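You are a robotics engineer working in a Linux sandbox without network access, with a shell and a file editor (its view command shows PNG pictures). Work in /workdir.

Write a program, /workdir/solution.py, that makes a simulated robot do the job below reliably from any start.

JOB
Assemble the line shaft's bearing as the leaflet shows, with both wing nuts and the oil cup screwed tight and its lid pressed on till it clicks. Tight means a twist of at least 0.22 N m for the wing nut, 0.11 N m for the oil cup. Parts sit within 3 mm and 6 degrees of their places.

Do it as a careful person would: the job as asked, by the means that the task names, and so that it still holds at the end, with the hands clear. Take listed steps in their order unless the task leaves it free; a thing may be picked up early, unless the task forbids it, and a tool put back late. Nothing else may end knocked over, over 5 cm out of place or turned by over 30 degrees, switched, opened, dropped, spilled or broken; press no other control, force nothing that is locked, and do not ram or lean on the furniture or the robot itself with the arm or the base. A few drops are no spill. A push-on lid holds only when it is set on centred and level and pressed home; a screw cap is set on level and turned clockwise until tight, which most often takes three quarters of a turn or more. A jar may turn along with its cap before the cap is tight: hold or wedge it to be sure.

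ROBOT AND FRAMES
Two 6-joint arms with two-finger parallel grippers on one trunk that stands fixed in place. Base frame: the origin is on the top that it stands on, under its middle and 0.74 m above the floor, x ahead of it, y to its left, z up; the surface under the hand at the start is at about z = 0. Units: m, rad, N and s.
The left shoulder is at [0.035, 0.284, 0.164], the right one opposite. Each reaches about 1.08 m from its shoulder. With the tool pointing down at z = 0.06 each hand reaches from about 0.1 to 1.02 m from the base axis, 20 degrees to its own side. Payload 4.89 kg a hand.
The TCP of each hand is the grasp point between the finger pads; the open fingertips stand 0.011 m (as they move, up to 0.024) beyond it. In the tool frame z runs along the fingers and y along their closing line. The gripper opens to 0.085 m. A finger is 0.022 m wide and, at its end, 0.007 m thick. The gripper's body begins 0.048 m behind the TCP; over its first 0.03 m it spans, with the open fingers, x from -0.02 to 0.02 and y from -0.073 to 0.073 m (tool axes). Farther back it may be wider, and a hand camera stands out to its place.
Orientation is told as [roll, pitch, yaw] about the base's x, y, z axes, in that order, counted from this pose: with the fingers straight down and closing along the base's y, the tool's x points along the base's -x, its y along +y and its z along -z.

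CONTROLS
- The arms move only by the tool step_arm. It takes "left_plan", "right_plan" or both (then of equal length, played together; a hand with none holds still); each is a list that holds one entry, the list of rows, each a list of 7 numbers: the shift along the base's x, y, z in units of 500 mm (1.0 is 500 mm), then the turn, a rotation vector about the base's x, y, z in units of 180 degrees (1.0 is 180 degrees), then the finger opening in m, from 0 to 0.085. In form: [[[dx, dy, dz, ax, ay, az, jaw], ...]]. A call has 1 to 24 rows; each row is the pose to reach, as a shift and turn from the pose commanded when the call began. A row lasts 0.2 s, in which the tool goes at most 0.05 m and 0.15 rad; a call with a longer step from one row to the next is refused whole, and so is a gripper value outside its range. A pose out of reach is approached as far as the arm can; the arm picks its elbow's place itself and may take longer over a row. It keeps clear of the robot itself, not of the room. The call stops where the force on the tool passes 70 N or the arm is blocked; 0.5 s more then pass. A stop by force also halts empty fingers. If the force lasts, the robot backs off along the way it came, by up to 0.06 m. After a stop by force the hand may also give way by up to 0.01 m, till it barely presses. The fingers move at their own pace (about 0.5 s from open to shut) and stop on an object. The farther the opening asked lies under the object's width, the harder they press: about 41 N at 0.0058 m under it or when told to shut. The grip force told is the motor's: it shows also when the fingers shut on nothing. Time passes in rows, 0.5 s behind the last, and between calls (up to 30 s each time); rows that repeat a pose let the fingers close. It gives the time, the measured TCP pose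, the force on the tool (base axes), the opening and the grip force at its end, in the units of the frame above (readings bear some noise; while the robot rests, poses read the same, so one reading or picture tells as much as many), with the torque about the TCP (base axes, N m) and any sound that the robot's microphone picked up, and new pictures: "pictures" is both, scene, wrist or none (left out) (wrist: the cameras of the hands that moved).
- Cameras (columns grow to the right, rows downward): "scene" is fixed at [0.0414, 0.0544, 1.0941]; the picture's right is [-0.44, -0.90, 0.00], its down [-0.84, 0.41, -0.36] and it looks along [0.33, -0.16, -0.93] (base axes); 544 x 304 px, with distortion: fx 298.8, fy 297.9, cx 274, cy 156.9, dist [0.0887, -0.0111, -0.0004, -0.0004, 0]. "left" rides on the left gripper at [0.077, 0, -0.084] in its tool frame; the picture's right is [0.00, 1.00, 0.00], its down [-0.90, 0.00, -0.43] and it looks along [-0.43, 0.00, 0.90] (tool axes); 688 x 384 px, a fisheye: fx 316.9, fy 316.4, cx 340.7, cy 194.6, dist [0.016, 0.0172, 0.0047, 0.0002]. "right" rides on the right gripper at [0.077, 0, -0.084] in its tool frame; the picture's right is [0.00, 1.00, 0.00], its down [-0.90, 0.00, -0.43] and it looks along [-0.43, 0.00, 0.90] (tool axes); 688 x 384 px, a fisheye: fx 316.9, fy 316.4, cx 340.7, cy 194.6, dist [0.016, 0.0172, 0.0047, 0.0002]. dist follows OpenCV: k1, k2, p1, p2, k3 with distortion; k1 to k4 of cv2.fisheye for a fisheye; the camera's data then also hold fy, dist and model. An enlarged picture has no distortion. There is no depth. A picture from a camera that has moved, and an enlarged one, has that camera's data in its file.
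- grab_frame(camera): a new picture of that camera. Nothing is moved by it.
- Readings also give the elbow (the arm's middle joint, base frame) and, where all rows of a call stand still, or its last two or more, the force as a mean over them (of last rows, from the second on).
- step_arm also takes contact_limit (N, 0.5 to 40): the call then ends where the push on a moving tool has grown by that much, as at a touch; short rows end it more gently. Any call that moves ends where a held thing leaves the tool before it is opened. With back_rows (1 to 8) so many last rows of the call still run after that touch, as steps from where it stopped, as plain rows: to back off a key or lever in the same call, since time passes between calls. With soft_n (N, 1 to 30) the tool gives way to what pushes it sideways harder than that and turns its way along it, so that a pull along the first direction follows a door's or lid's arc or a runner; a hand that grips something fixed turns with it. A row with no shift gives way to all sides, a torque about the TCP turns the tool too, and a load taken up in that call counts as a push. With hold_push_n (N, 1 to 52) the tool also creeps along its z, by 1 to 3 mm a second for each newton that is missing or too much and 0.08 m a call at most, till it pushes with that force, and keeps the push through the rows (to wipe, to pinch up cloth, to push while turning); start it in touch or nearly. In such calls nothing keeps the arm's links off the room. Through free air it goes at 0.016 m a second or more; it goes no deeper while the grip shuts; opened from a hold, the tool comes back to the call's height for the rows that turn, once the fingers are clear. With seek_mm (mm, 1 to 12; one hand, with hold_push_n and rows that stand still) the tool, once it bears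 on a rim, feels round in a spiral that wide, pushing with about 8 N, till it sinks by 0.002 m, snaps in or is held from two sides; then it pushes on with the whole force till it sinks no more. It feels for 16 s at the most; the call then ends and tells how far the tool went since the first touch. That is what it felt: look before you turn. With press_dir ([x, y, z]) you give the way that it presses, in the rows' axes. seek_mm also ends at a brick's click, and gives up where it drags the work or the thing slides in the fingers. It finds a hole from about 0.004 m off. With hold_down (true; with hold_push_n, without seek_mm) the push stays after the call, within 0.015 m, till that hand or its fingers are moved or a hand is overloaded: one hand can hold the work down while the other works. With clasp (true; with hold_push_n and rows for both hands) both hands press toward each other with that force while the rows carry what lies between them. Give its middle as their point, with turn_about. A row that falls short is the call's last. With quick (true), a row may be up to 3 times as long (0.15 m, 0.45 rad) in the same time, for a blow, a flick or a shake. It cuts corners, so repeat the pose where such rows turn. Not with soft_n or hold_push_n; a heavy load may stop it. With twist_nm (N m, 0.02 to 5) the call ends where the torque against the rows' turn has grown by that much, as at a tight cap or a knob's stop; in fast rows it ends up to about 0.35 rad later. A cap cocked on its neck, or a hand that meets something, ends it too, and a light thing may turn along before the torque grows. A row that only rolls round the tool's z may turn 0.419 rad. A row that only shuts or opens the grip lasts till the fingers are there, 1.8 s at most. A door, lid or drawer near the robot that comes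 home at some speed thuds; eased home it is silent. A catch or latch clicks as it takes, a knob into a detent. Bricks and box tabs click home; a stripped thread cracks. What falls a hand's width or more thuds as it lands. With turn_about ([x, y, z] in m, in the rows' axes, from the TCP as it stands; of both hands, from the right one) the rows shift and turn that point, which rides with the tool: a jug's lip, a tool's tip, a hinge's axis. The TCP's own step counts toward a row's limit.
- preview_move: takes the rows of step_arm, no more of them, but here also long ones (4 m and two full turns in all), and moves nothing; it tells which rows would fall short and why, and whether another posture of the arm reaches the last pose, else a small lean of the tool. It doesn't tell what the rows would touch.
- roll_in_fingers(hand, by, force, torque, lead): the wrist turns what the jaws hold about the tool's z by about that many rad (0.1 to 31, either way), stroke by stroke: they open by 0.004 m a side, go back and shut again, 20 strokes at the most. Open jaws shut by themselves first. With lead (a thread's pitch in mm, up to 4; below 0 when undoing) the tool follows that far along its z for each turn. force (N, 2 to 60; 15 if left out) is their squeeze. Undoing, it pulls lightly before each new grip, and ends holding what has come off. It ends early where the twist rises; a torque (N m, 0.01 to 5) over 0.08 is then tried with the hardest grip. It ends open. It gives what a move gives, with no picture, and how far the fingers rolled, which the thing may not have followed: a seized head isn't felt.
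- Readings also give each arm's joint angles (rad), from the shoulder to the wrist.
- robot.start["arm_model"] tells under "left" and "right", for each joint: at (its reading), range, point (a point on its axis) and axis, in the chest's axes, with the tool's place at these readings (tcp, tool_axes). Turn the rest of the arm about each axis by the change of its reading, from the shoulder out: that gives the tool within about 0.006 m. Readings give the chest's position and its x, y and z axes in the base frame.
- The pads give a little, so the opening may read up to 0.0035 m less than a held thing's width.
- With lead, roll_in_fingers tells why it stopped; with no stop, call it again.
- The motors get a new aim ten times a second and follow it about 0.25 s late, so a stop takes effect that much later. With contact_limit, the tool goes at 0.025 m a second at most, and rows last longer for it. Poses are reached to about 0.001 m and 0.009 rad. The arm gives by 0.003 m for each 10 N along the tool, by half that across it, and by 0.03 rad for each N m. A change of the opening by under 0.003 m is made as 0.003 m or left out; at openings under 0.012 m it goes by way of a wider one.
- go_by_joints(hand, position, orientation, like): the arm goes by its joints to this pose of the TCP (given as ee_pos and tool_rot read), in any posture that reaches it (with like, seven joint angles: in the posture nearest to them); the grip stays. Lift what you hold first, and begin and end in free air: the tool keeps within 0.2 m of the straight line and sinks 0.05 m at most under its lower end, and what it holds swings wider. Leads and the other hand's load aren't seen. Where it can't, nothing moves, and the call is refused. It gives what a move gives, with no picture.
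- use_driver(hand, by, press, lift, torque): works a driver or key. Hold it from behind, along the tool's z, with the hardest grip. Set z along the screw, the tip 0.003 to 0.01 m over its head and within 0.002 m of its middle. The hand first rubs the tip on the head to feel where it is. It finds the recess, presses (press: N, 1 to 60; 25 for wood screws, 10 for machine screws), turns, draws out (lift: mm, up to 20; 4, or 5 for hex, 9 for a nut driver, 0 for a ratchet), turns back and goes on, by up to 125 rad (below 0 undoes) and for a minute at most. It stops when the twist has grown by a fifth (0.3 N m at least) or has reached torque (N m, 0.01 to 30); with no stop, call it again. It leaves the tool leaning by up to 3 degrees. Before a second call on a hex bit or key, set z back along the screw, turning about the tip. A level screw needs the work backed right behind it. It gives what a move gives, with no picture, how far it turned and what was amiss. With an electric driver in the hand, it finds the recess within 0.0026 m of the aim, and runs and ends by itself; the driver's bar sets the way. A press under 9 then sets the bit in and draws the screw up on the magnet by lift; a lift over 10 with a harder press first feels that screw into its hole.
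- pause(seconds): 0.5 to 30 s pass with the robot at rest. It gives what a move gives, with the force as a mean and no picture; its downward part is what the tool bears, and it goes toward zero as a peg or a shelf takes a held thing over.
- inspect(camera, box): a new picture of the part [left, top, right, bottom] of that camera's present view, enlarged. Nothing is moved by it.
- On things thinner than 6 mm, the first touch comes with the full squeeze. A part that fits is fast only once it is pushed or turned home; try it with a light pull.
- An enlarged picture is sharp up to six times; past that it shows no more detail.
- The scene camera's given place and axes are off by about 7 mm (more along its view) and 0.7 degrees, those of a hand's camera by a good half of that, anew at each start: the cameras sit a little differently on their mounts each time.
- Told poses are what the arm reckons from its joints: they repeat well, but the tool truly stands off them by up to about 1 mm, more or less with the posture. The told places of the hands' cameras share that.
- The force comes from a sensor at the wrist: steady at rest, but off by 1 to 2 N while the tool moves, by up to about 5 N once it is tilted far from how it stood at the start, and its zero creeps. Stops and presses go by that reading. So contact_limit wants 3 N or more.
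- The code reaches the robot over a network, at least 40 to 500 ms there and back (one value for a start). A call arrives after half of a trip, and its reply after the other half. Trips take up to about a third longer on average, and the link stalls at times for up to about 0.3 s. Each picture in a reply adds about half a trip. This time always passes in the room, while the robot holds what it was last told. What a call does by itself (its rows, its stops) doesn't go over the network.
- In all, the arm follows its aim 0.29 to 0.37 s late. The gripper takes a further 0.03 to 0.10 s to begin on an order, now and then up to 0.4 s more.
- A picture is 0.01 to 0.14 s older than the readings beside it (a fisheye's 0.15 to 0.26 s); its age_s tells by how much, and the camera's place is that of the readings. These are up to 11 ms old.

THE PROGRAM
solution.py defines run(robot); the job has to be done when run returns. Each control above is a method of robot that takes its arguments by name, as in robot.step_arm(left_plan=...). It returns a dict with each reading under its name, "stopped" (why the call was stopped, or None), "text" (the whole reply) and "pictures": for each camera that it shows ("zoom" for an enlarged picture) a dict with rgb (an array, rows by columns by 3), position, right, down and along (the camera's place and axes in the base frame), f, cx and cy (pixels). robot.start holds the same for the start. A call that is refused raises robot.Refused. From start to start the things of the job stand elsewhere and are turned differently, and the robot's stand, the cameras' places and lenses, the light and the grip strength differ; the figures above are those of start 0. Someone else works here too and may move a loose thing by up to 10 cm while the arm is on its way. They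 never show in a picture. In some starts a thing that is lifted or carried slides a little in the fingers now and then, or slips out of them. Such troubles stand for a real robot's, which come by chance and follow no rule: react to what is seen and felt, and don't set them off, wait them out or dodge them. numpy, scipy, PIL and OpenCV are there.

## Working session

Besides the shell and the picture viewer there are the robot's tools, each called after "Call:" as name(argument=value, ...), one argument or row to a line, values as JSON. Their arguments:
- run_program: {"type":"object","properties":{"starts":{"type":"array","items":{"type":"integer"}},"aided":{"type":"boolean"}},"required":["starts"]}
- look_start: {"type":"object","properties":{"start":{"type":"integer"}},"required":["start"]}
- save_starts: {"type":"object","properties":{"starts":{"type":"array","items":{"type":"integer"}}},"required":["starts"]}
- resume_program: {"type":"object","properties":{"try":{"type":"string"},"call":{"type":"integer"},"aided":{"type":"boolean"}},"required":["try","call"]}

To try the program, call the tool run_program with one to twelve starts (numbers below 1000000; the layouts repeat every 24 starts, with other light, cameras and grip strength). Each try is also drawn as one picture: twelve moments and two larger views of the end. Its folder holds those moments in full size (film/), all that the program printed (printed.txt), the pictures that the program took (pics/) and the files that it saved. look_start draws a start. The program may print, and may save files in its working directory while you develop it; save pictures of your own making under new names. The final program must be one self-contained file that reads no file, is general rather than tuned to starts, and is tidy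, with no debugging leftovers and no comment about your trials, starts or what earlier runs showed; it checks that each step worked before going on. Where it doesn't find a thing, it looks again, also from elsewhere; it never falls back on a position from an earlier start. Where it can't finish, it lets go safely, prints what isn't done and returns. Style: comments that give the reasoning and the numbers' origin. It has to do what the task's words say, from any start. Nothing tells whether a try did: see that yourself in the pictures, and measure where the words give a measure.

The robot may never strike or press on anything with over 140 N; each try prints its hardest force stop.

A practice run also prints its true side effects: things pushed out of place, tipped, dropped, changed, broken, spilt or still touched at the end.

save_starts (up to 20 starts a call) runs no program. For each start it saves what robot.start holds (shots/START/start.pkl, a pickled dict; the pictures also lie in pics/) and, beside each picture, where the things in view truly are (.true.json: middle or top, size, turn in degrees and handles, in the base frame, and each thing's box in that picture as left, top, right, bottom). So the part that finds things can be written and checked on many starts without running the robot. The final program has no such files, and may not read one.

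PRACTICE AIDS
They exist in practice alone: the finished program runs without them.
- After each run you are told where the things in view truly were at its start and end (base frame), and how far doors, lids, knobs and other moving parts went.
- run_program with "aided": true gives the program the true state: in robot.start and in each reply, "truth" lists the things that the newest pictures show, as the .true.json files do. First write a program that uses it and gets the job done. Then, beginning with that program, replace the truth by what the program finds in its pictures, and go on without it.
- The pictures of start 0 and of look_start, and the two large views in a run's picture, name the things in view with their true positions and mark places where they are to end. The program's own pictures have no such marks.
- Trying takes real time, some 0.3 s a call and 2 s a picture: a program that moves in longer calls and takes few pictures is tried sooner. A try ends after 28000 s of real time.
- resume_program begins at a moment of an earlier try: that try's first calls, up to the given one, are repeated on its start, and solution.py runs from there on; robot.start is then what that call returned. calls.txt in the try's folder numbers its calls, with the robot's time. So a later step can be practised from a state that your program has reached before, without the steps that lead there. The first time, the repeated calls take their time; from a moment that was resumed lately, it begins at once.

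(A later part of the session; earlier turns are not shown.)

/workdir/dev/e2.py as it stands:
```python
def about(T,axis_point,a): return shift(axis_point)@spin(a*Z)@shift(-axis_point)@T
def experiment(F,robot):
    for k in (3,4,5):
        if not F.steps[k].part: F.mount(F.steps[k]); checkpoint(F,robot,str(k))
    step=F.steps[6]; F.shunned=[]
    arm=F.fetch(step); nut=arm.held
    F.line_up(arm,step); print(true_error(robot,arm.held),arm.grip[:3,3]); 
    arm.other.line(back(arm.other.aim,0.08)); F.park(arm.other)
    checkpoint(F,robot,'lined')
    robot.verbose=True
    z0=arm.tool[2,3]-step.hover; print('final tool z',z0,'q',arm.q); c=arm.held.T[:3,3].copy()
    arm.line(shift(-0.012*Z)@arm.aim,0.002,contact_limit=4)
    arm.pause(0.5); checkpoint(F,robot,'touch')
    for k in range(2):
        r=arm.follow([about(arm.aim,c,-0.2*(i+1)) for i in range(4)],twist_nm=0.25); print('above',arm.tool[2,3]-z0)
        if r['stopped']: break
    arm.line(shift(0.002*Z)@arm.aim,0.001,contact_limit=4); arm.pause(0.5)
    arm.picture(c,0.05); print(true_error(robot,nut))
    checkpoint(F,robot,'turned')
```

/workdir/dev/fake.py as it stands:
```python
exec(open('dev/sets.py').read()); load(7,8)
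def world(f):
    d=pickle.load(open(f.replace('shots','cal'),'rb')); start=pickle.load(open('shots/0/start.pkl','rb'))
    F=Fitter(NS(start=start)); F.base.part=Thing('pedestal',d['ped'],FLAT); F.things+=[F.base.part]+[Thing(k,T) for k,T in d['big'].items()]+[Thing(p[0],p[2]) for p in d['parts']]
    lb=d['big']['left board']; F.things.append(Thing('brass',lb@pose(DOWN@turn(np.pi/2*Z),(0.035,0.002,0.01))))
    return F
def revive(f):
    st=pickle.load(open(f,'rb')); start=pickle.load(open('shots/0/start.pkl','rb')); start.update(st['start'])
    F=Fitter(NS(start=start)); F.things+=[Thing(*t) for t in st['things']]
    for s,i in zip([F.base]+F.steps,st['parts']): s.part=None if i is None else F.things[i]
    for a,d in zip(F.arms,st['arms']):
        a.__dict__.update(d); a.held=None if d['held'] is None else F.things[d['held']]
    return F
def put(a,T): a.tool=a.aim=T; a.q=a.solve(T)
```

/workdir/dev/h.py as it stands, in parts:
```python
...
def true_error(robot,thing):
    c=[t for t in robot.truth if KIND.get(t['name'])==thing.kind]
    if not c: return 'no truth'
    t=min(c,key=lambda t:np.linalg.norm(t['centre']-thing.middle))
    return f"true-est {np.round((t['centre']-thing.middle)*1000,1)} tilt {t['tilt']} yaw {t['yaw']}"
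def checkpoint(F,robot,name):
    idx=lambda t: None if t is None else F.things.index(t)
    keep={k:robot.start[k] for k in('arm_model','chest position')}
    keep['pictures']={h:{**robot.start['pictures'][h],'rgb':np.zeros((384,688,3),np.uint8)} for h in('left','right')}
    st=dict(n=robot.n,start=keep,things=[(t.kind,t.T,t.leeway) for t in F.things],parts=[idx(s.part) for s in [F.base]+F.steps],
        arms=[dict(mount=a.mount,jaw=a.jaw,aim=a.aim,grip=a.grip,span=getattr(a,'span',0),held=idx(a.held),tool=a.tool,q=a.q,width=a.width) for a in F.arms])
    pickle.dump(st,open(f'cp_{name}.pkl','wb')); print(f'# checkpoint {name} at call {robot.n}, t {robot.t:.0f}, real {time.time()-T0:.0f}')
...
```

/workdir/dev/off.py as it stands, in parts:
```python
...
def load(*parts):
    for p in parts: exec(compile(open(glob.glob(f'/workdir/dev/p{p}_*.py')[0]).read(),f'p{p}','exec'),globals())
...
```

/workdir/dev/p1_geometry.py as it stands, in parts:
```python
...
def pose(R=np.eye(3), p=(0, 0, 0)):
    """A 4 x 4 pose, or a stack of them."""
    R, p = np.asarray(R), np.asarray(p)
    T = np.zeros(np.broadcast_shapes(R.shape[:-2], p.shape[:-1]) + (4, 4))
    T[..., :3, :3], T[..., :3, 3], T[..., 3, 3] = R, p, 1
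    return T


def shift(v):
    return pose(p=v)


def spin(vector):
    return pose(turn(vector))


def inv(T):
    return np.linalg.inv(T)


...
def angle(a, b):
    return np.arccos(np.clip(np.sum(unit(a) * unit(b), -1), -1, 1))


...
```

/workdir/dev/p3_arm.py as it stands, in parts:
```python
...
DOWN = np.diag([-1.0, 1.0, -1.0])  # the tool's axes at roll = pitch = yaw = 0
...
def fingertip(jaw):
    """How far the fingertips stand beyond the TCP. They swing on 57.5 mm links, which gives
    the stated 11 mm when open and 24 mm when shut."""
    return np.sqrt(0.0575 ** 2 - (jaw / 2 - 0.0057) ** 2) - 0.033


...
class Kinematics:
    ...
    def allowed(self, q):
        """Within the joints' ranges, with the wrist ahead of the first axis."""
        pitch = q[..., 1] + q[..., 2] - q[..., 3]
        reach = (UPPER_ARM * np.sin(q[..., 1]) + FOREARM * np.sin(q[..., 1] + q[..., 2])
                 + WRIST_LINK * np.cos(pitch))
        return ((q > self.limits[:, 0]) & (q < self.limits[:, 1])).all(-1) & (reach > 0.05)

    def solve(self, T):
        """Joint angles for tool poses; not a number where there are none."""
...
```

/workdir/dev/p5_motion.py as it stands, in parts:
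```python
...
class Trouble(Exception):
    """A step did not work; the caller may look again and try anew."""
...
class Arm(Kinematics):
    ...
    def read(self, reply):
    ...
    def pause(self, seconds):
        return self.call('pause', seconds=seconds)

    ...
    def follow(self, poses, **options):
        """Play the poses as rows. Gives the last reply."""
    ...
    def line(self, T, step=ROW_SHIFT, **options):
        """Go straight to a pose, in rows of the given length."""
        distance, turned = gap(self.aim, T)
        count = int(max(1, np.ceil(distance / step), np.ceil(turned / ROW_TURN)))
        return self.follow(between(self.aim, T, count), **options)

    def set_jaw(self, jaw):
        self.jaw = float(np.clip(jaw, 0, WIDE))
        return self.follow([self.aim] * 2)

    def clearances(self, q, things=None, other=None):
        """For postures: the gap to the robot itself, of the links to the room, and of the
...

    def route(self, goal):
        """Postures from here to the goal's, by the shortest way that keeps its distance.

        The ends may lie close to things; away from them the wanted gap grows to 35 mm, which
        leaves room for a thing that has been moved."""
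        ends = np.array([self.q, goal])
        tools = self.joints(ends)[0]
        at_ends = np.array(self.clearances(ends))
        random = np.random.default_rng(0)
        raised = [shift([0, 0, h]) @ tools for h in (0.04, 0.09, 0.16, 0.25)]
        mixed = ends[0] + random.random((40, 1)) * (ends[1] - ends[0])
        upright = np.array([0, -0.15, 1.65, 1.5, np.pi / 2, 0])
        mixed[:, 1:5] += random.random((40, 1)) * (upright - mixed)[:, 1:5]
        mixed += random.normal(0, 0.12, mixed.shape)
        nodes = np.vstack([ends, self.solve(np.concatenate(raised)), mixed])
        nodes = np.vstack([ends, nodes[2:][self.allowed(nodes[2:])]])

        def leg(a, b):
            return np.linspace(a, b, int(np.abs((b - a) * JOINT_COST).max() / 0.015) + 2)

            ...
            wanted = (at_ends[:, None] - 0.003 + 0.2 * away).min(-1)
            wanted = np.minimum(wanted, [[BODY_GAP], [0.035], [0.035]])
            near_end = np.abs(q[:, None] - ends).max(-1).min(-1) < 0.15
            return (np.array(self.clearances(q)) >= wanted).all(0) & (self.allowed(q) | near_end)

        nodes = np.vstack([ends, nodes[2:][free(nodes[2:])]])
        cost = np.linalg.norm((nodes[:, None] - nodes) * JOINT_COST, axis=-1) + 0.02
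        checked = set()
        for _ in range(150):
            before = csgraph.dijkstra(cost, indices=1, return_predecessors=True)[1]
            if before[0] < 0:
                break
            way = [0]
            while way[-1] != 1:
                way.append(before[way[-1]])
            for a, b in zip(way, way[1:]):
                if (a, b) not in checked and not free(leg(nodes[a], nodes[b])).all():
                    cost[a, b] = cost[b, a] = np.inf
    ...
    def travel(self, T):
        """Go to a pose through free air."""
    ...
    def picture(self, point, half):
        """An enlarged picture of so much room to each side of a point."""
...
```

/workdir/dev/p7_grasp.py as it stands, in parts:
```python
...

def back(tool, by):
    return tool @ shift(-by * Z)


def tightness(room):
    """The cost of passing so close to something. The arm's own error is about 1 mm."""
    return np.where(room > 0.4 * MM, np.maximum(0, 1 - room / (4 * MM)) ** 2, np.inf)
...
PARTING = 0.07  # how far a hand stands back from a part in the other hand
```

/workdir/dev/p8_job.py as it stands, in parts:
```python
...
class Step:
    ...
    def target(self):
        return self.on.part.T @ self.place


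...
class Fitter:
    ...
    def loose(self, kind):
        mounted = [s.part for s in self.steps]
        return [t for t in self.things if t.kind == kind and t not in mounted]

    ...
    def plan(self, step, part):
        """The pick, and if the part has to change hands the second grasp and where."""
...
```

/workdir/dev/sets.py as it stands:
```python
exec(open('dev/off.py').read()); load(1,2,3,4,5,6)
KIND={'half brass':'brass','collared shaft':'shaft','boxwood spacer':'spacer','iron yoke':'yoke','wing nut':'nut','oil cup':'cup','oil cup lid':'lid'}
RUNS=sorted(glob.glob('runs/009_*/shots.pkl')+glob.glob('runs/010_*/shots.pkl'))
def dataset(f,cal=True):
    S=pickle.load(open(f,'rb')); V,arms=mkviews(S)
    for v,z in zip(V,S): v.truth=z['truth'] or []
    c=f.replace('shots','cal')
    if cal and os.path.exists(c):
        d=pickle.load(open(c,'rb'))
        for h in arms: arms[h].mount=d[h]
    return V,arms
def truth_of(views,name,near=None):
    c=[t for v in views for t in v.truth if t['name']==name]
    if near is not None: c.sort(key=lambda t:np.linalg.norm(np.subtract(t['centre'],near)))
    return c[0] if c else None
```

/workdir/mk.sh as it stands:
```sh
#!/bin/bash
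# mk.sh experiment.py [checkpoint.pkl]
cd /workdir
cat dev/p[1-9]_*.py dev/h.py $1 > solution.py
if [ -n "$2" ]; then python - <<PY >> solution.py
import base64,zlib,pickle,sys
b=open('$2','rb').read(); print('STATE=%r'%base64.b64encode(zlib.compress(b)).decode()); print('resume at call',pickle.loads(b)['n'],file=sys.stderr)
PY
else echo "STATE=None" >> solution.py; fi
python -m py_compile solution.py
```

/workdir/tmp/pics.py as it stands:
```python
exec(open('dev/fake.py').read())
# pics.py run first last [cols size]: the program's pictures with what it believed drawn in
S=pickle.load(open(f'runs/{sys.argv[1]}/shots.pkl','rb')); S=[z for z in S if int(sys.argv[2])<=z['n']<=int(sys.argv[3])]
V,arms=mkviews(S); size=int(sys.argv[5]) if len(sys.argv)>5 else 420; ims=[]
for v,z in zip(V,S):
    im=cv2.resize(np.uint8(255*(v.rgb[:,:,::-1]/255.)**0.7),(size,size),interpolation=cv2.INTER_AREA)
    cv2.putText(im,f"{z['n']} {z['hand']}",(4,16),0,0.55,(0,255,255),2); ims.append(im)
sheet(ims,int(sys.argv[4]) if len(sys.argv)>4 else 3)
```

Call:
resume_program(
  try="018_start101",
  call=118,
  aided=true,
)

```text
start 101: the program ran to its end; ended at 301 s after 50 calls; force stops 0; side effects: pb nut0 is still touched; picture: runs/019_start101/film.png
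truly, at the start (base frame, m): bearing pedestal middle [0.26, -0.068, 0.05], turned 3.0 degrees; half brass middle [0.188, 0.3, 0.013], turned 102.0 degrees; half brass middle [0.324, 0.175, 0.023], turned 90.0 degrees; collared shaft middle [0.396, 0.276, 0.023], turned 147.0 degrees; boxwood spacer middle [0.303, 0.08, 0.016], turned 118.0 degrees; boxwood spacer middle [0.222, 0.096, 0.016], turned 159.0 degrees; iron yoke middle [0.222, -0.378, 0.03], turned -23.0 degrees; wing nut middle [0.291, -0.491, 0.007], turned 24.0 degrees; wing nut middle [0.364, -0.451, 0.017], turned 13.0 degrees; oil cup middle [0.249, -0.234, 0.014], turned 109.0 degrees; oil cup lid middle [0.379, -0.262, 0.022], turned -115.0 degrees; stone dish middle [0.18, -0.85, 0.146], turned -14.0 degrees; bearing leaflet middle [0.535, -0.076, 0.133], turned -87.0 degrees; new carrot seed tin middle [0.37, -0.83, 0.141], turned -74.0 degrees; left bearing board middle [0.289, 0.173, 0.015], turned -90.0 degrees
truly, at the end (base frame, m): bearing pedestal middle [0.26, -0.068, 0.05], turned 3.0 degrees; half brass middle [0.188, 0.3, 0.013], turned 102.0 degrees; half brass middle [0.324, 0.175, 0.023], turned 90.0 degrees; collared shaft middle [0.396, 0.276, 0.023], turned 147.0 degrees; boxwood spacer middle [0.2, -0.071, 0.072], turned 96.0 degrees; boxwood spacer middle [0.321, -0.066, 0.072], turned 152.0 degrees; iron yoke middle [0.26, -0.068, 0.097], turned 3.0 degrees; wing nut middle [0.28, -0.2, 0.139], turned -148.0 degrees; wing nut middle [0.364, -0.451, 0.017], turned 13.0 degrees; oil cup middle [0.249, -0.234, 0.014], turned 109.0 degrees; oil cup lid middle [0.379, -0.262, 0.022], turned -115.0 degrees; right bearing board middle [0.28, -0.365, 0.01], turned -90.0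 degrees; bearing leaflet middle [0.535, -0.076, 0.133], turned -87.0 degrees; left bearing board middle [0.289, 0.173, 0.015], turned -90.0 degrees
   line up 0 0.7499466110197688 [12.9 10.2]
   line up 1 0.7132838762817735 [ 0.5 10.8]
   lower 0 0.0005000000000000004 [-0.5  0.5 -6. ]
   placed yoke 0.746035895989645 [-0.076   0.0612  0.1783] 0.0006050486207336002
# checkpoint 5 at call 150, t 267, real 48
Traceback (most recent call last):
  File "solution.py", line 1762, in run
    try: experiment(F,robot)
         ~~~~~~~~~~^^^^^^^^^
  File "solution.py", line 1772, in experiment
    arm=F.fetch(step); nut=arm.held
  File "solution.py", line 1626, in fetch
    self.hand_over(pick, taker, where)
    ~~~~~~~~~~~~~~^^^^^^^^^^^^^^^^^^^^
  File "solution.py", line 1597, in hand_over
    b.travel(back(where @ taker.grasp, PARTING))
    ~~~~~~~~^^^^^^^^^^^^^^^^^^^^^^^^^^^^^^^^^^^^
  File "solution.py", line 871, in travel
    poses = self.joints(self.route(goal))[0]
                        ~~~~~~~~~~^^^^^^
  File "solution.py", line 863, in route
    raise Trouble(f'no free way for the {self.name} arm')
<run_path>.Trouble: no free way for the left arm
real 75 sim 301.4 pictures 12
```

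```bash
cd /workdir; cat > tmp/d.py <<'EOF'
exec(open('dev/fake.py').read())
np.set_printoptions(precision=3,suppress=True,linewidth=200)
F=revive('runs/019_start101/cp_5.pkl'); L,R=F.arms; put(L,L.rest)
S=pickle.load(open('runs/019_start101/shots.pkl','rb'))
for t,(k,T) in zip(F.things,S[-1]['things']): t.T=T
step=F.steps[6]; part=min(F.loose('nut'),key=lambda t: angle(t.T[:3,2],Z))
p,t,w=F.plan(step,part); put(R,w@p.grasp); R.held=part; R.grip=inv(p.grasp); part.T=w; R.width=0.044
T=back(w@t.grasp,PARTING); print(R.tool,T,L.solve(T),R.q)
for by in (0,0.03,0.06,0.1,0.15): print(by,L.solve(back(T,by)),L.clearances(L.solve(back(T,by))[None]))
t0=time.time(); print(len(L.route(L.solve(T))),time.time()-t0)
EOF
python tmp/d.py 2>&1 | tail -22
```

```text
[[-0.259  0.855 -0.449  0.286]
 [ 0.554  0.513  0.656 -0.207]
 [ 0.791 -0.079 -0.607  0.157]
 [ 0.     0.     0.     1.   ]] [[ 0.855  0.367  0.367  0.249]
 [ 0.513 -0.49  -0.705 -0.14 ]
 [-0.079  0.791 -0.607  0.191]
 [ 0.     0.     0.     1.   ]] [ 0.98   0.219  2.307  3.441  1.483 -1.539] [-0.246 -0.225  2.343  1.341  1.017  0.592]
0 [ 0.98   0.219  2.307  3.441  1.483 -1.539] (array([0.008]), array([0.042]), array([0.054]))
0.03 [ 0.973  0.123  2.354  3.392  1.477 -1.543] (array([0.037]), array([0.042]), array([0.06]))
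0.06 [ 0.964  0.022  2.395  3.332  1.47  -1.548] (array([0.059]), array([0.042]), array([0.06]))
0.1 [ 0.951 -0.123  2.44   3.231  1.459 -1.557] (array([0.088]), array([0.042]), array([0.06]))
0.15 [ 0.929 -0.317  2.477  3.072  1.442 -1.57 ] (array([0.11]), array([0.042]), array([0.06]))
Traceback (most recent call last):
  File "/workdir/tmp/d.py", line 10, in <module>
    t0=time.time(); print(len(L.route(L.solve(T))),time.time()-t0)
                              ~~~~~~~^^^^^^^^^^^^
  File "p5", line 172, in route
Trouble: no free way for the left arm
```

```bash
cd /workdir; python - <<'EOF'
s=open('dev/p5_motion.py').read()
a=s.index("        random = np.random.default_rng(0)\n"); b=s.index("        def leg(a, b):")
s=s[:a]+'''        # Waypoints: the ends drawn back and raised, and postures mixed from these at random.
        random = np.random.default_rng(count)
        near = self.solve(np.concatenate([shift(up * Z) @ back(tools, by) for by in (0, 0.06, 0.13)
                                          for up in (0, 0.04, 0.09, 0.16, 0.25) if by + up]))
        near = np.vstack([ends, near[self.allowed(near)]])
        a, b = random.choice(near, (2, count))
        mixed = a + random.random(a.shape) * (b - a)
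        upright = np.array([0, -0.15, 1.65, 1.5, np.pi / 2, 0])
        mixed[:, 1:5] += random.random((count, 1)) ** 2 * (upright - mixed)[:, 1:5]
        mixed += random.normal(0, 0.15, mixed.shape)
        nodes = np.vstack([near, mixed[self.allowed(mixed)]])

'''+s[b:]
s=s.replace("    def route(self, goal):","    def route(self, goal, count=40):")
s=s.replace("        for _ in range(150):\n","        for _ in range(4 * count):\n")
s=s.replace('''        raise Trouble(f'no free way for''','''        if count < 200:
            return self.route(goal, 200)
        raise Trouble(f'no free way for''')
open('dev/p5_motion.py','w').write(s)
s=open('dev/p7_grasp.py').read()
s=s.replace('''def back(tool, by):
    return tool @ shift(-by * Z)


''','')
open('dev/p7_grasp.py','w').write(s)
s=open('dev/p1_geometry.py').read()
s=s.replace('''def inv(T):''','''def back(tool, by):
    """A tool's pose drawn back along its fingers."""
    return tool @ shift(-by * Z)


def inv(T):''')
open('dev/p1_geometry.py','w').write(s)
EOF
python tmp/d.py 2>&1 | tail -2;  ./mk.sh dev/e2.py runs/019_start101/cp_5.pkl
```

```text
0.15 [ 0.929 -0.317  2.477  3.072  1.442 -1.57 ] (array([0.11]), array([0.042]), array([0.06]))
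68 0.09882807731628418resume at call 150
```

Call:
resume_program(
  try="019_start101",
  call=150,
  aided=true,
)

```text
start 101: the program ran to its end; ended at 369 s after 66 calls; force stops 0; side effects: pb nut0 is still touched; picture: runs/020_start101/film.png
truly, at the start (base frame, m): bearing pedestal middle [0.26, -0.068, 0.05], turned 3.0 degrees; half brass middle [0.188, 0.3, 0.013], turned 102.0 degrees; half brass middle [0.324, 0.175, 0.023], turned 90.0 degrees; collared shaft middle [0.396, 0.276, 0.023], turned 147.0 degrees; boxwood spacer middle [0.303, 0.08, 0.016], turned 118.0 degrees; boxwood spacer middle [0.222, 0.096, 0.016], turned 159.0 degrees; iron yoke middle [0.222, -0.378, 0.03], turned -23.0 degrees; wing nut middle [0.291, -0.491, 0.007], turned 24.0 degrees; wing nut middle [0.364, -0.451, 0.017], turned 13.0 degrees; oil cup middle [0.249, -0.234, 0.014], turned 109.0 degrees; oil cup lid middle [0.379, -0.262, 0.022], turned -115.0 degrees; stone dish middle [0.18, -0.85, 0.146], turned -14.0 degrees; bearing leaflet middle [0.535, -0.076, 0.133], turned -87.0 degrees; new carrot seed tin middle [0.37, -0.83, 0.141], turned -74.0 degrees; left bearing board middle [0.289, 0.173, 0.015], turned -90.0 degrees
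truly, at the end (base frame, m): bearing pedestal middle [0.26, -0.068, 0.05], turned 3.0 degrees; half brass middle [0.188, 0.3, 0.013], turned 102.0 degrees; half brass middle [0.324, 0.175, 0.023], turned 90.0 degrees; collared shaft middle [0.396, 0.276, 0.023], turned 147.0 degrees; boxwood spacer middle [0.2, -0.071, 0.072], turned 96.0 degrees; boxwood spacer middle [0.321, -0.066, 0.072], turned 152.0 degrees; iron yoke middle [0.26, -0.068, 0.097], turned 3.0 degrees; wing nut middle [0.2, -0.071, 0.111], turned -89.0 degrees; wing nut middle [0.364, -0.451, 0.017], turned 13.0 degrees; oil cup middle [0.249, -0.234, 0.014], turned 109.0 degrees; oil cup lid middle [0.379, -0.262, 0.022], turned -115.0 degrees; left bearing board middle [0.289, 0.173, 0.015], turned -90.0 degrees; right bearing board middle [0.28, -0.365, 0.01], turned -90.0 degrees; bearing leaflet middle [0.535, -0.076, 0.133], turned -87.0 degrees; wheel stand middle [0.332, -0.09, -0.157], turned -90.0 degrees; new carrot seed tin middle [0.37, -0.83, 0.141], turned -74.0 degrees
   line up 0 0.7137125779322274 [11.5 26.8]
   line up 1 0.6961610276140043 [ 0.7 34. ]
   line up 2 0.6962480872179526 [0.5 7.9]
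   line up 3 0.6938132046275112 [0.7 5.2]
true-est [ 0.5 -0.8 -0.5] tilt 1 yaw 3.0 [-0.0004  0.0002  0.0273]
# checkpoint lined at call 209, t 361, real 86
final tool z 0.1163 q [1.021 0.148 1.981 2.117 1.557 1.07 ]
      210 t362.7 step_arm left_plan=6 contact_limit=4 | [ 0.1997 -0.0715  0.1269] F[0.3 0.6 0.2] M[-0.05  0.04  0.  ] w0.0177 g20.5 ["stopped in row 5 (left hand): the force on the tool changed by as much as was asked; the commanded pose now lies on the row's line, as far along as the tool got"]
      211 t363.8 pause seconds=0.5 | [ 0.1997 -0.0715  0.1269] F[ 0.   0.4 -0.1] M[-0.04  0.    0.  ] w0.0177 g20.8 | [ 0.3299 -0.4993  0.3298] F[0.3 0.6 0. ] M[-0.07  0.07  0.01] w0.0561 g0.0
# checkpoint touch at call 211, t 364, real 89
      212 t365.3 step_arm left_plan=4 twist_nm=0.25 | [ 0.1997 -0.0715  0.1267] F[1.5 4.  0.2] M[-0.03  0.    0.03] w0.0177 g20.9
above 0.010400000000000006
      213 t366.9 step_arm left_plan=4 twist_nm=0.25 | [ 0.1996 -0.0713  0.1266] F[ 4.7  1.9 -0.1] M[-0.02 -0.02  0.02] w0.0177 g20.8
above 0.01029999999999999
      214 t368.3 step_arm left_plan=3 contact_limit=4 | [ 0.1996 -0.0713  0.1267] F[0.5 0.3 0. ] M[-0.04 -0.02 -0.04] w0.0177 g20.8 ["stopped in row 3 (left hand): the force on the tool changed by as much as was asked; the commanded pose now lies on the row's line, as far along as the tool got"]
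      215 t369.4 pause seconds=0.5 | [ 0.1997 -0.0713  0.1267] F[ 4.4  1.7 -0.3] M[ 0.03 -0.09 -0.03] w0.0177 g20.7 | [ 0.3299 -0.4993  0.3298] F[ 0.2  0.7 -0.1] M[-0.09  0.06  0.  ] w0.0561 g0.2
      216 inspect left
true-est [-0.1  0.2 -0.8] tilt 0 yaw -89.0
# checkpoint turned at call 216, t 369, real 96
real 96 sim 369.4 pictures 16
```

```bash
cd /workdir; cat > dev/e2.py <<'EOF'
def about(T,axis_point,a,pitch=0): return shift(axis_point+pitch*a/2/np.pi*Z)@spin(a*Z)@shift(-axis_point)@T
def experiment(F,robot):
    step=F.steps[6]; arm=F.arms[0]; nut=arm.held; arm.aim=arm.tool; c=nut.T[:3,3].copy(); robot.verbose=True
    z0=step.target[2,3]
    arm.follow([about(arm.aim,c,-0.2*(i+1)) for i in range(10)],twist_nm=0.25); arm.pause(0.5)
    robot.verbose=False
    arm.held=None; arm.set_jaw(0.03); arm.line(shift(0.03*Z)@arm.aim,0.01)
    c=nut.T[:3,3].copy(); yaw=np.arctan2(nut.T[1,0],nut.T[0,0])
    tools=[shift(c+(0.011+fingertip(0.044))*Z)@spin((yaw+np.pi/2+k*np.pi)*Z)@pose(DOWN) for k in(0,1)]
    T=max(tools,key=lambda T:np.nan_to_num(arm.solve(T)[5],nan=-9)); print([arm.solve(T)[5] for T in tools])
    arm.jaw=0.054; arm.travel(back(T,0.03)); arm.line(T,0.003,contact_limit=6)
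    for k in range(16):
        arm.set_jaw(0.03); robot.verbose=True
        r=arm.follow([about(arm.aim,c,-np.pi/16*(i+1),0.0015) for i in range(15)],twist_nm=0.15)
        robot.verbose=False
        if r['stopped']: break
        r=arm.follow([about(arm.aim,c,-np.pi/16,0.0015)],twist_nm=0.15)
        if r['stopped']: break
        arm.set_jaw(0.054); arm.follow([about(arm.aim,c,np.pi/9*(i+1)) for i in range(8)]); arm.follow([about(arm.aim,c,np.pi/9)])
        if k%3==0: arm.picture(c,0.05); print(k,[t['centre'] for t in robot.truth if t['name']=='wing nut' and t['centre'][2]>0.05],arm.tool[2,3]-0.011-fingertip(0.044)+0.0124)
    checkpoint(F,robot,'snug'); robot.verbose=True
    for k in range(10):
        r=arm.follow([about(arm.aim,c,-0.04)]*4); print(arm.q[5])
    arm.picture(c,0.05); print(true_error(robot,nut))
EOF
./mk.sh dev/e2.py runs/020_start101/cp_turned.pkl
```

```text
resume at call 216
```

Call:
resume_program(
  try="020_start101",
  call=216,
  aided=true,
)

```text
start 101: the program ran to its end; ended at 517 s after 84 calls; force stops 0; side effects: pb nut0 is still touched; picture: runs/021_start101/film.png
truly, at the start (base frame, m): bearing pedestal middle [0.26, -0.068, 0.05], turned 3.0 degrees; half brass middle [0.188, 0.3, 0.013], turned 102.0 degrees; half brass middle [0.324, 0.175, 0.023], turned 90.0 degrees; collared shaft middle [0.396, 0.276, 0.023], turned 147.0 degrees; boxwood spacer middle [0.303, 0.08, 0.016], turned 118.0 degrees; boxwood spacer middle [0.222, 0.096, 0.016], turned 159.0 degrees; iron yoke middle [0.222, -0.378, 0.03], turned -23.0 degrees; wing nut middle [0.291, -0.491, 0.007], turned 24.0 degrees; wing nut middle [0.364, -0.451, 0.017], turned 13.0 degrees; oil cup middle [0.249, -0.234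, 0.014], turned 109.0 degrees; oil cup lid middle [0.379, -0.262, 0.022], turned -115.0 degrees; stone dish middle [0.18, -0.85, 0.146], turned -14.0 degrees; bearing leaflet middle [0.535, -0.076, 0.133], turned -87.0 degrees; new carrot seed tin middle [0.37, -0.83, 0.141], turned -74.0 degrees; left bearing board middle [0.289, 0.173, 0.015], turned -90.0 degrees
truly, at the end (base frame, m): bearing pedestal middle [0.26, -0.068, 0.05], turned 3.0 degrees; half brass middle [0.188, 0.3, 0.013], turned 102.0 degrees; half brass middle [0.324, 0.175, 0.023], turned 90.0 degrees; collared shaft middle [0.396, 0.276, 0.023], turned 147.0 degrees; boxwood spacer middle [0.2, -0.071, 0.072], turned 96.0 degrees; boxwood spacer middle [0.32, -0.066, 0.072], turned 152.0 degrees; iron yoke middle [0.26, -0.068, 0.097], turned 3.0 degrees; wing nut middle [0.2, -0.071, 0.102], turned -14.0 degrees; wing nut middle [0.364, -0.451, 0.017], turned 13.0 degrees; oil cup middle [0.249, -0.234, 0.014], turned 109.0 degrees; oil cup lid middle [0.379, -0.262, 0.022], turned -115.0 degrees; left bearing board middle [0.289, 0.173, 0.015], turned -90.0 degrees; right bearing board middle [0.28, -0.365, 0.01], turned -90.0 degrees; bearing leaflet middle [0.535, -0.076, 0.133], turned -87.0 degrees; new carrot seed tin middle [0.37, -0.83, 0.141], turned -74.0 degrees; stone dish middle [0.18, -0.85, 0.146], turned -14.0 degrees
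truly, parts that move: cabbage seed drawer slides from 0 (shut) to 195 (open) mm: 0 at the start, 0 to 0 on the way, 0 at the end
   251 t438.1 step_arm left_plan=15 twist_nm=0.15 | [ 0.2    -0.0708  0.129 ] F[ 1.8  3.7 -0.2] M[-0.01  0.04  0.02] w0.044 g20.6
      257 t448.6 step_arm left_plan=15 twist_nm=0.15 | [ 0.2    -0.0705  0.1283] F[1.3 3.9 0. ] M[0.02 0.01 0.  ] w0.044 g20.8
      263 t458.8 step_arm left_plan=15 twist_nm=0.15 | [ 0.2001 -0.07    0.1275] F[ 2.7  5.8 -0.3] M[ 0.11 -0.08  0.02] w0.044 g20.2
6 [[0.2, -0.071, 0.105]] 0.10735872689173742
      270 t469.6 step_arm left_plan=15 twist_nm=0.15 | [ 0.2002 -0.0703  0.1276] F[2.5 6.4 0.7] M[ 0.06 -0.06  0.03] w0.044 g21.4
      276 t480.3 step_arm left_plan=15 twist_nm=0.15 | [ 0.2003 -0.0705  0.1267] F[2.9 6.5 0.2] M[0.07 0.08 0.02] w0.044 g20.9
      282 t490.9 step_arm left_plan=15 twist_nm=0.15 | [ 0.2003 -0.0706  0.1253] F[2.4 7.1 0.1] M[ 0.06 -0.07  0.02] w0.044 g21.0
9 [[0.2, -0.071, 0.103]] 0.10505872689173743
      289 t501.9 step_arm left_plan=15 twist_nm=0.15 | [ 0.1999 -0.0713  0.1253] F[-1.2 -1.2 -0.4] M[-0.09 -0.05 -0.18] w0.044 g21.1 ['stopped in row 15 (left hand): the torque grew by the amount asked; the commanded pose is now the measured one']
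# checkpoint snug at call 289, t 502, real 135
      290 t503.4 step_arm left_plan=4 | [ 0.1999 -0.0713  0.1253] F[ 0.1  0.7 -0.4] M[-0.11  0.07  0.1 ] w0.044 g20.8
-0.728
      291 t504.9 step_arm left_plan=4 | [ 0.1999 -0.0713  0.1253] F[0.  1.1 0.5] M[-0.12 -0.06  0.11] w0.044 g20.3
-0.766
      292 t506.3 step_arm left_plan=4 | [ 0.1999 -0.0713  0.1253] F[0.  0.9 0.8] M[-0.03  0.05  0.16] w0.044 g20.5
-0.805
      293 t507.8 step_arm left_plan=4 | [ 0.1999 -0.0712  0.1253] F[ 0.6 -0.2 -0.2] M[-0.06  0.06  0.2 ] w0.044 g21.2
-0.845
      294 t509.4 step_arm left_plan=4 | [ 0.1999 -0.0712  0.1253] F[ 0.4  0.4 -0.4] M[-0.07  0.08  0.18] w0.0443 g20.5
-0.885
      295 t510.9 step_arm left_plan=4 | [ 0.1999 -0.0712  0.1252] F[-0.4  1.3  0.9] M[-0.03  0.07  0.15] w0.0443 g20.7
-0.923
      296 t512.4 step_arm left_plan=4 | [ 0.1999 -0.0712  0.1252] F[-0.3  0.8  0.8] M[0.   0.05 0.13] w0.044 g20.9
-0.963
      297 t513.8 step_arm left_plan=4 | [ 0.1999 -0.0712  0.1252] F[0.1 0.8 0.3] M[-0.1  -0.01  0.11] w0.044 g20.9
-1.005
      298 t515.3 step_arm left_plan=4 | [ 0.1999 -0.0711  0.1252] F[ 0.5 -0.1 -0.4] M[-0.03  0.1   0.11] w0.0437 g20.9
-1.049
      299 t516.8 step_arm left_plan=4 | [ 0.2    -0.0711  0.1253] F[ 0.5  0.5 -0.2] M[-0.04  0.08  0.04] w0.0437 g20.9
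-1.087
      300 inspect left
true-est [-0.1  0.5 -9.8] tilt 0 yaw -14.0
real 153 sim 516.8 pictures 5
```

```bash
cd /workdir
python tmp/pics.py 021_start101 217 310 5 320
cat > dev/e2.py <<'EOF'
def about(T,axis_point,a,pitch=0): return shift(axis_point+pitch*a/2/np.pi*Z)@spin(a*Z)@shift(-axis_point)@T
def experiment(F,robot):
    step=F.steps[6]; arm=F.arms[0]; arm.aim=arm.tool; c=arm.tool[:3,3].copy(); c[2]=step.target[2,3]; robot.verbose=True
    arm.set_jaw(0.0); arm.pause(1.0); robot.verbose=False
    arm.set_jaw(0.054); arm.line(shift(0.03*Z)@arm.aim,0.01); arm.line(about(arm.aim,c,np.pi/2)); arm.set_jaw(0.026)
    arm.line(pose(arm.aim[:3,:3],c+(0.003+fingertip(0.018))*Z),0.003,contact_limit=6); robot.verbose=True
    arm.set_jaw(0.0); arm.pause(0.5); robot.verbose=False
    for k in range(26):
        r=arm.follow([about(arm.aim,c,-0.06)]*4); 
        print(round(arm.q[5],3),arm.torque,arm.width,r['left_grip_force'],r['text'].split('\n')[-1][:100] if 'chest' not in r['text'].split('\n')[-1] else '',end=' ')
        if k%3==2: arm.picture(c,0.05); print([t['yaw'] for t in robot.truth if t['name']=='wing nut' and t['centre'][2]>0.05],end='')
        print()
        if arm.torque[2]>1.2: break
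EOF
./mk.sh dev/e2.py runs/021_start101/cp_snug.pkl
```

```text
resume at call 289
```

View /workdir/tmp/v.png

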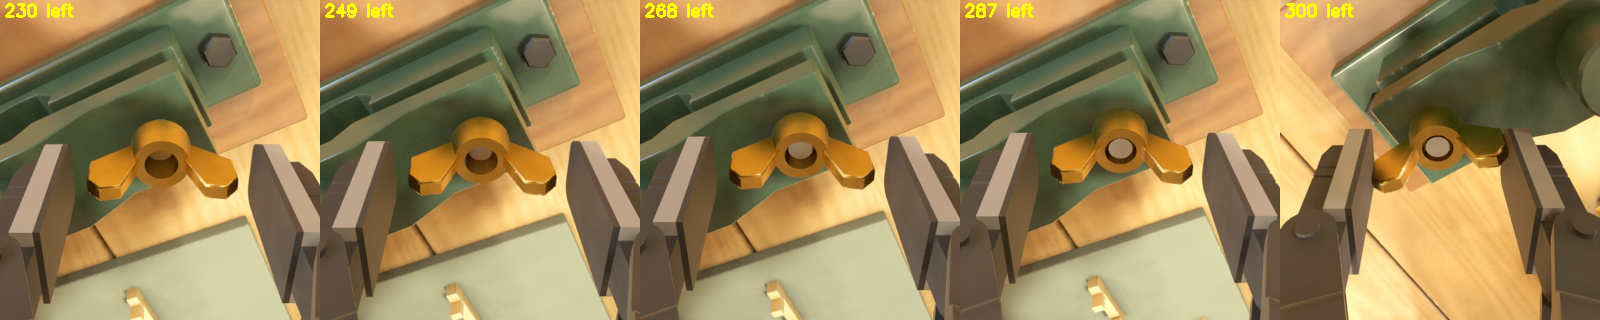

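Call:
resume_program(
  try="021_start101",
  call=289,
  aided=true,
)

```text
start 101: the program ran to its end; ended at 552 s after 38 calls; force stops 0; side effects: pb nut0 is still touched; picture: runs/022_start101/film.png
truly, at the start (base frame, m): bearing pedestal middle [0.26, -0.068, 0.05], turned 3.0 degrees; half brass middle [0.188, 0.3, 0.013], turned 102.0 degrees; half brass middle [0.324, 0.175, 0.023], turned 90.0 degrees; collared shaft middle [0.396, 0.276, 0.023], turned 147.0 degrees; boxwood spacer middle [0.303, 0.08, 0.016], turned 118.0 degrees; boxwood spacer middle [0.222, 0.096, 0.016], turned 159.0 degrees; iron yoke middle [0.222, -0.378, 0.03], turned -23.0 degrees; wing nut middle [0.291, -0.491, 0.007], turned 24.0 degrees; wing nut middle [0.364, -0.451, 0.017], turned 13.0 degrees; oil cup middle [0.249, -0.234, 0.014], turned 109.0 degrees; oil cup lid middle [0.379, -0.262, 0.022], turned -115.0 degrees; stone dish middle [0.18, -0.85, 0.146], turned -14.0 degrees; bearing leaflet middle [0.535, -0.076, 0.133], turned -87.0 degrees; new carrot seed tin middle [0.37, -0.83, 0.141], turned -74.0 degrees; left bearing board middle [0.289, 0.173, 0.015], turned -90.0 degrees
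truly, at the end (base frame, m): bearing pedestal middle [0.26, -0.068, 0.05], turned 3.0 degrees; half brass middle [0.188, 0.3, 0.013], turned 102.0 degrees; half brass middle [0.324, 0.175, 0.023], turned 90.0 degrees; collared shaft middle [0.396, 0.276, 0.023], turned 147.0 degrees; boxwood spacer middle [0.2, -0.071, 0.072], turned 96.0 degrees; boxwood spacer middle [0.32, -0.066, 0.072], turned 152.0 degrees; iron yoke middle [0.26, -0.068, 0.097], turned 2.0 degrees; wing nut middle [0.2, -0.071, 0.102], turned -40.0 degrees; wing nut middle [0.364, -0.451, 0.017], turned 13.0 degrees; oil cup middle [0.249, -0.234, 0.014], turned 109.0 degrees; oil cup lid middle [0.379, -0.262, 0.022], turned -115.0 degrees; left bearing board middle [0.289, 0.173, 0.015], turned -90.0 degrees; right bearing board middle [0.28, -0.365, 0.01], turned -90.0 degrees; bearing leaflet middle [0.535, -0.076, 0.133], turned -87.0 degrees; new carrot seed tin middle [0.37, -0.83, 0.141], turned -74.0 degrees; stone dish middle [0.18, -0.85, 0.146], turned -14.0 degrees
      290 t504.7 step_arm left_plan=2 | [ 0.1999 -0.0712  0.1254] F[-1.6 -1.5  0.5] M[-0.15  0.06 -0.04] w0.044 g21.2
      291 t506.3 pause seconds=1.0 | [ 0.1999 -0.0712  0.1254] F[-1.8 -1.9  0.1] M[-0.15 -0.11 -0.05] w0.044 g20.5 | [ 0.33   -0.4993  0.3297] F[ 0.5  0.7 -0.1] M[-0.09  0.09  0.02] w0.0561 g0.0
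      297 t517.7 step_arm left_plan=2 | [ 0.2    -0.0711  0.1178] F[ 0.  -1.9  0.3] M[-0.09  0.09 -0.01] w0.018 g20.7
      298 t518.8 pause seconds=0.5 | [ 0.2    -0.0711  0.1178] F[ 0.1 -1.8  0.8] M[-0.11  0.08  0.01] w0.018 g20.5 | [ 0.33   -0.4993  0.3297] F[ 0.6  0.5 -0.1] M[-0.04  0.09  0.01] w0.0561 g0.0
0.819 [-0.07  0.04  0.11] 0.018 20.8  
0.763 [-0.06  0.05  0.13] 0.0183 21.1  
0.703 [-0.05  0.08  0.12] 0.0183 20.6  [-10.0]
0.644 [-0.05  0.06  0.11] 0.0189 20.6  
0.585 [-0.09  0.03  0.11] 0.0189 20.3  
0.522 [-0.03  0.12  0.07] 0.0189 20.9  [-11.0]
0.457 [-0.03  0.04  0.06] 0.0189 20.3  
0.401 [-0.07  0.08  0.05] 0.0189 20.7  
0.339 [-0.06  0.04  0.04] 0.0189 20.9  [-11.0]
0.279 [-0.04  0.04  0.21] 0.0189 20.7  
0.225 [-0.01  0.05  0.24] 0.0189 20.9  
0.171 [0.04 0.09 0.39] 0.0189 21.3  [-18.0]
0.11 [-0.14 -0.07  0.44] 0.0192 21.2  
0.056 [-0.12  0.23  0.53] 0.0192 21.2  
-0.002 [-0.06  0.07  0.74] 0.0195 20.6  [-27.0]
-0.058 [-0.15 -0.1   0.81] 0.0195 20.5  
-0.113 [-0.22 -0.2   0.85] 0.0205 21.3  
-0.178 [-0.04  0.3   0.78] 0.022 21.0  [-32.0]
-0.234 [-0.1   0.13  0.95] 0.0229 21.1  
-0.291 [-0.16 -0.05  0.95] 0.0245 20.4  
-0.349 [-0.13  0.03  1.18] 0.0248 20.6  [-38.0]
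-0.408 [-0.02  0.17  1.22] 0.0257 20.7  
real 58 sim 552.2 pictures 7
```

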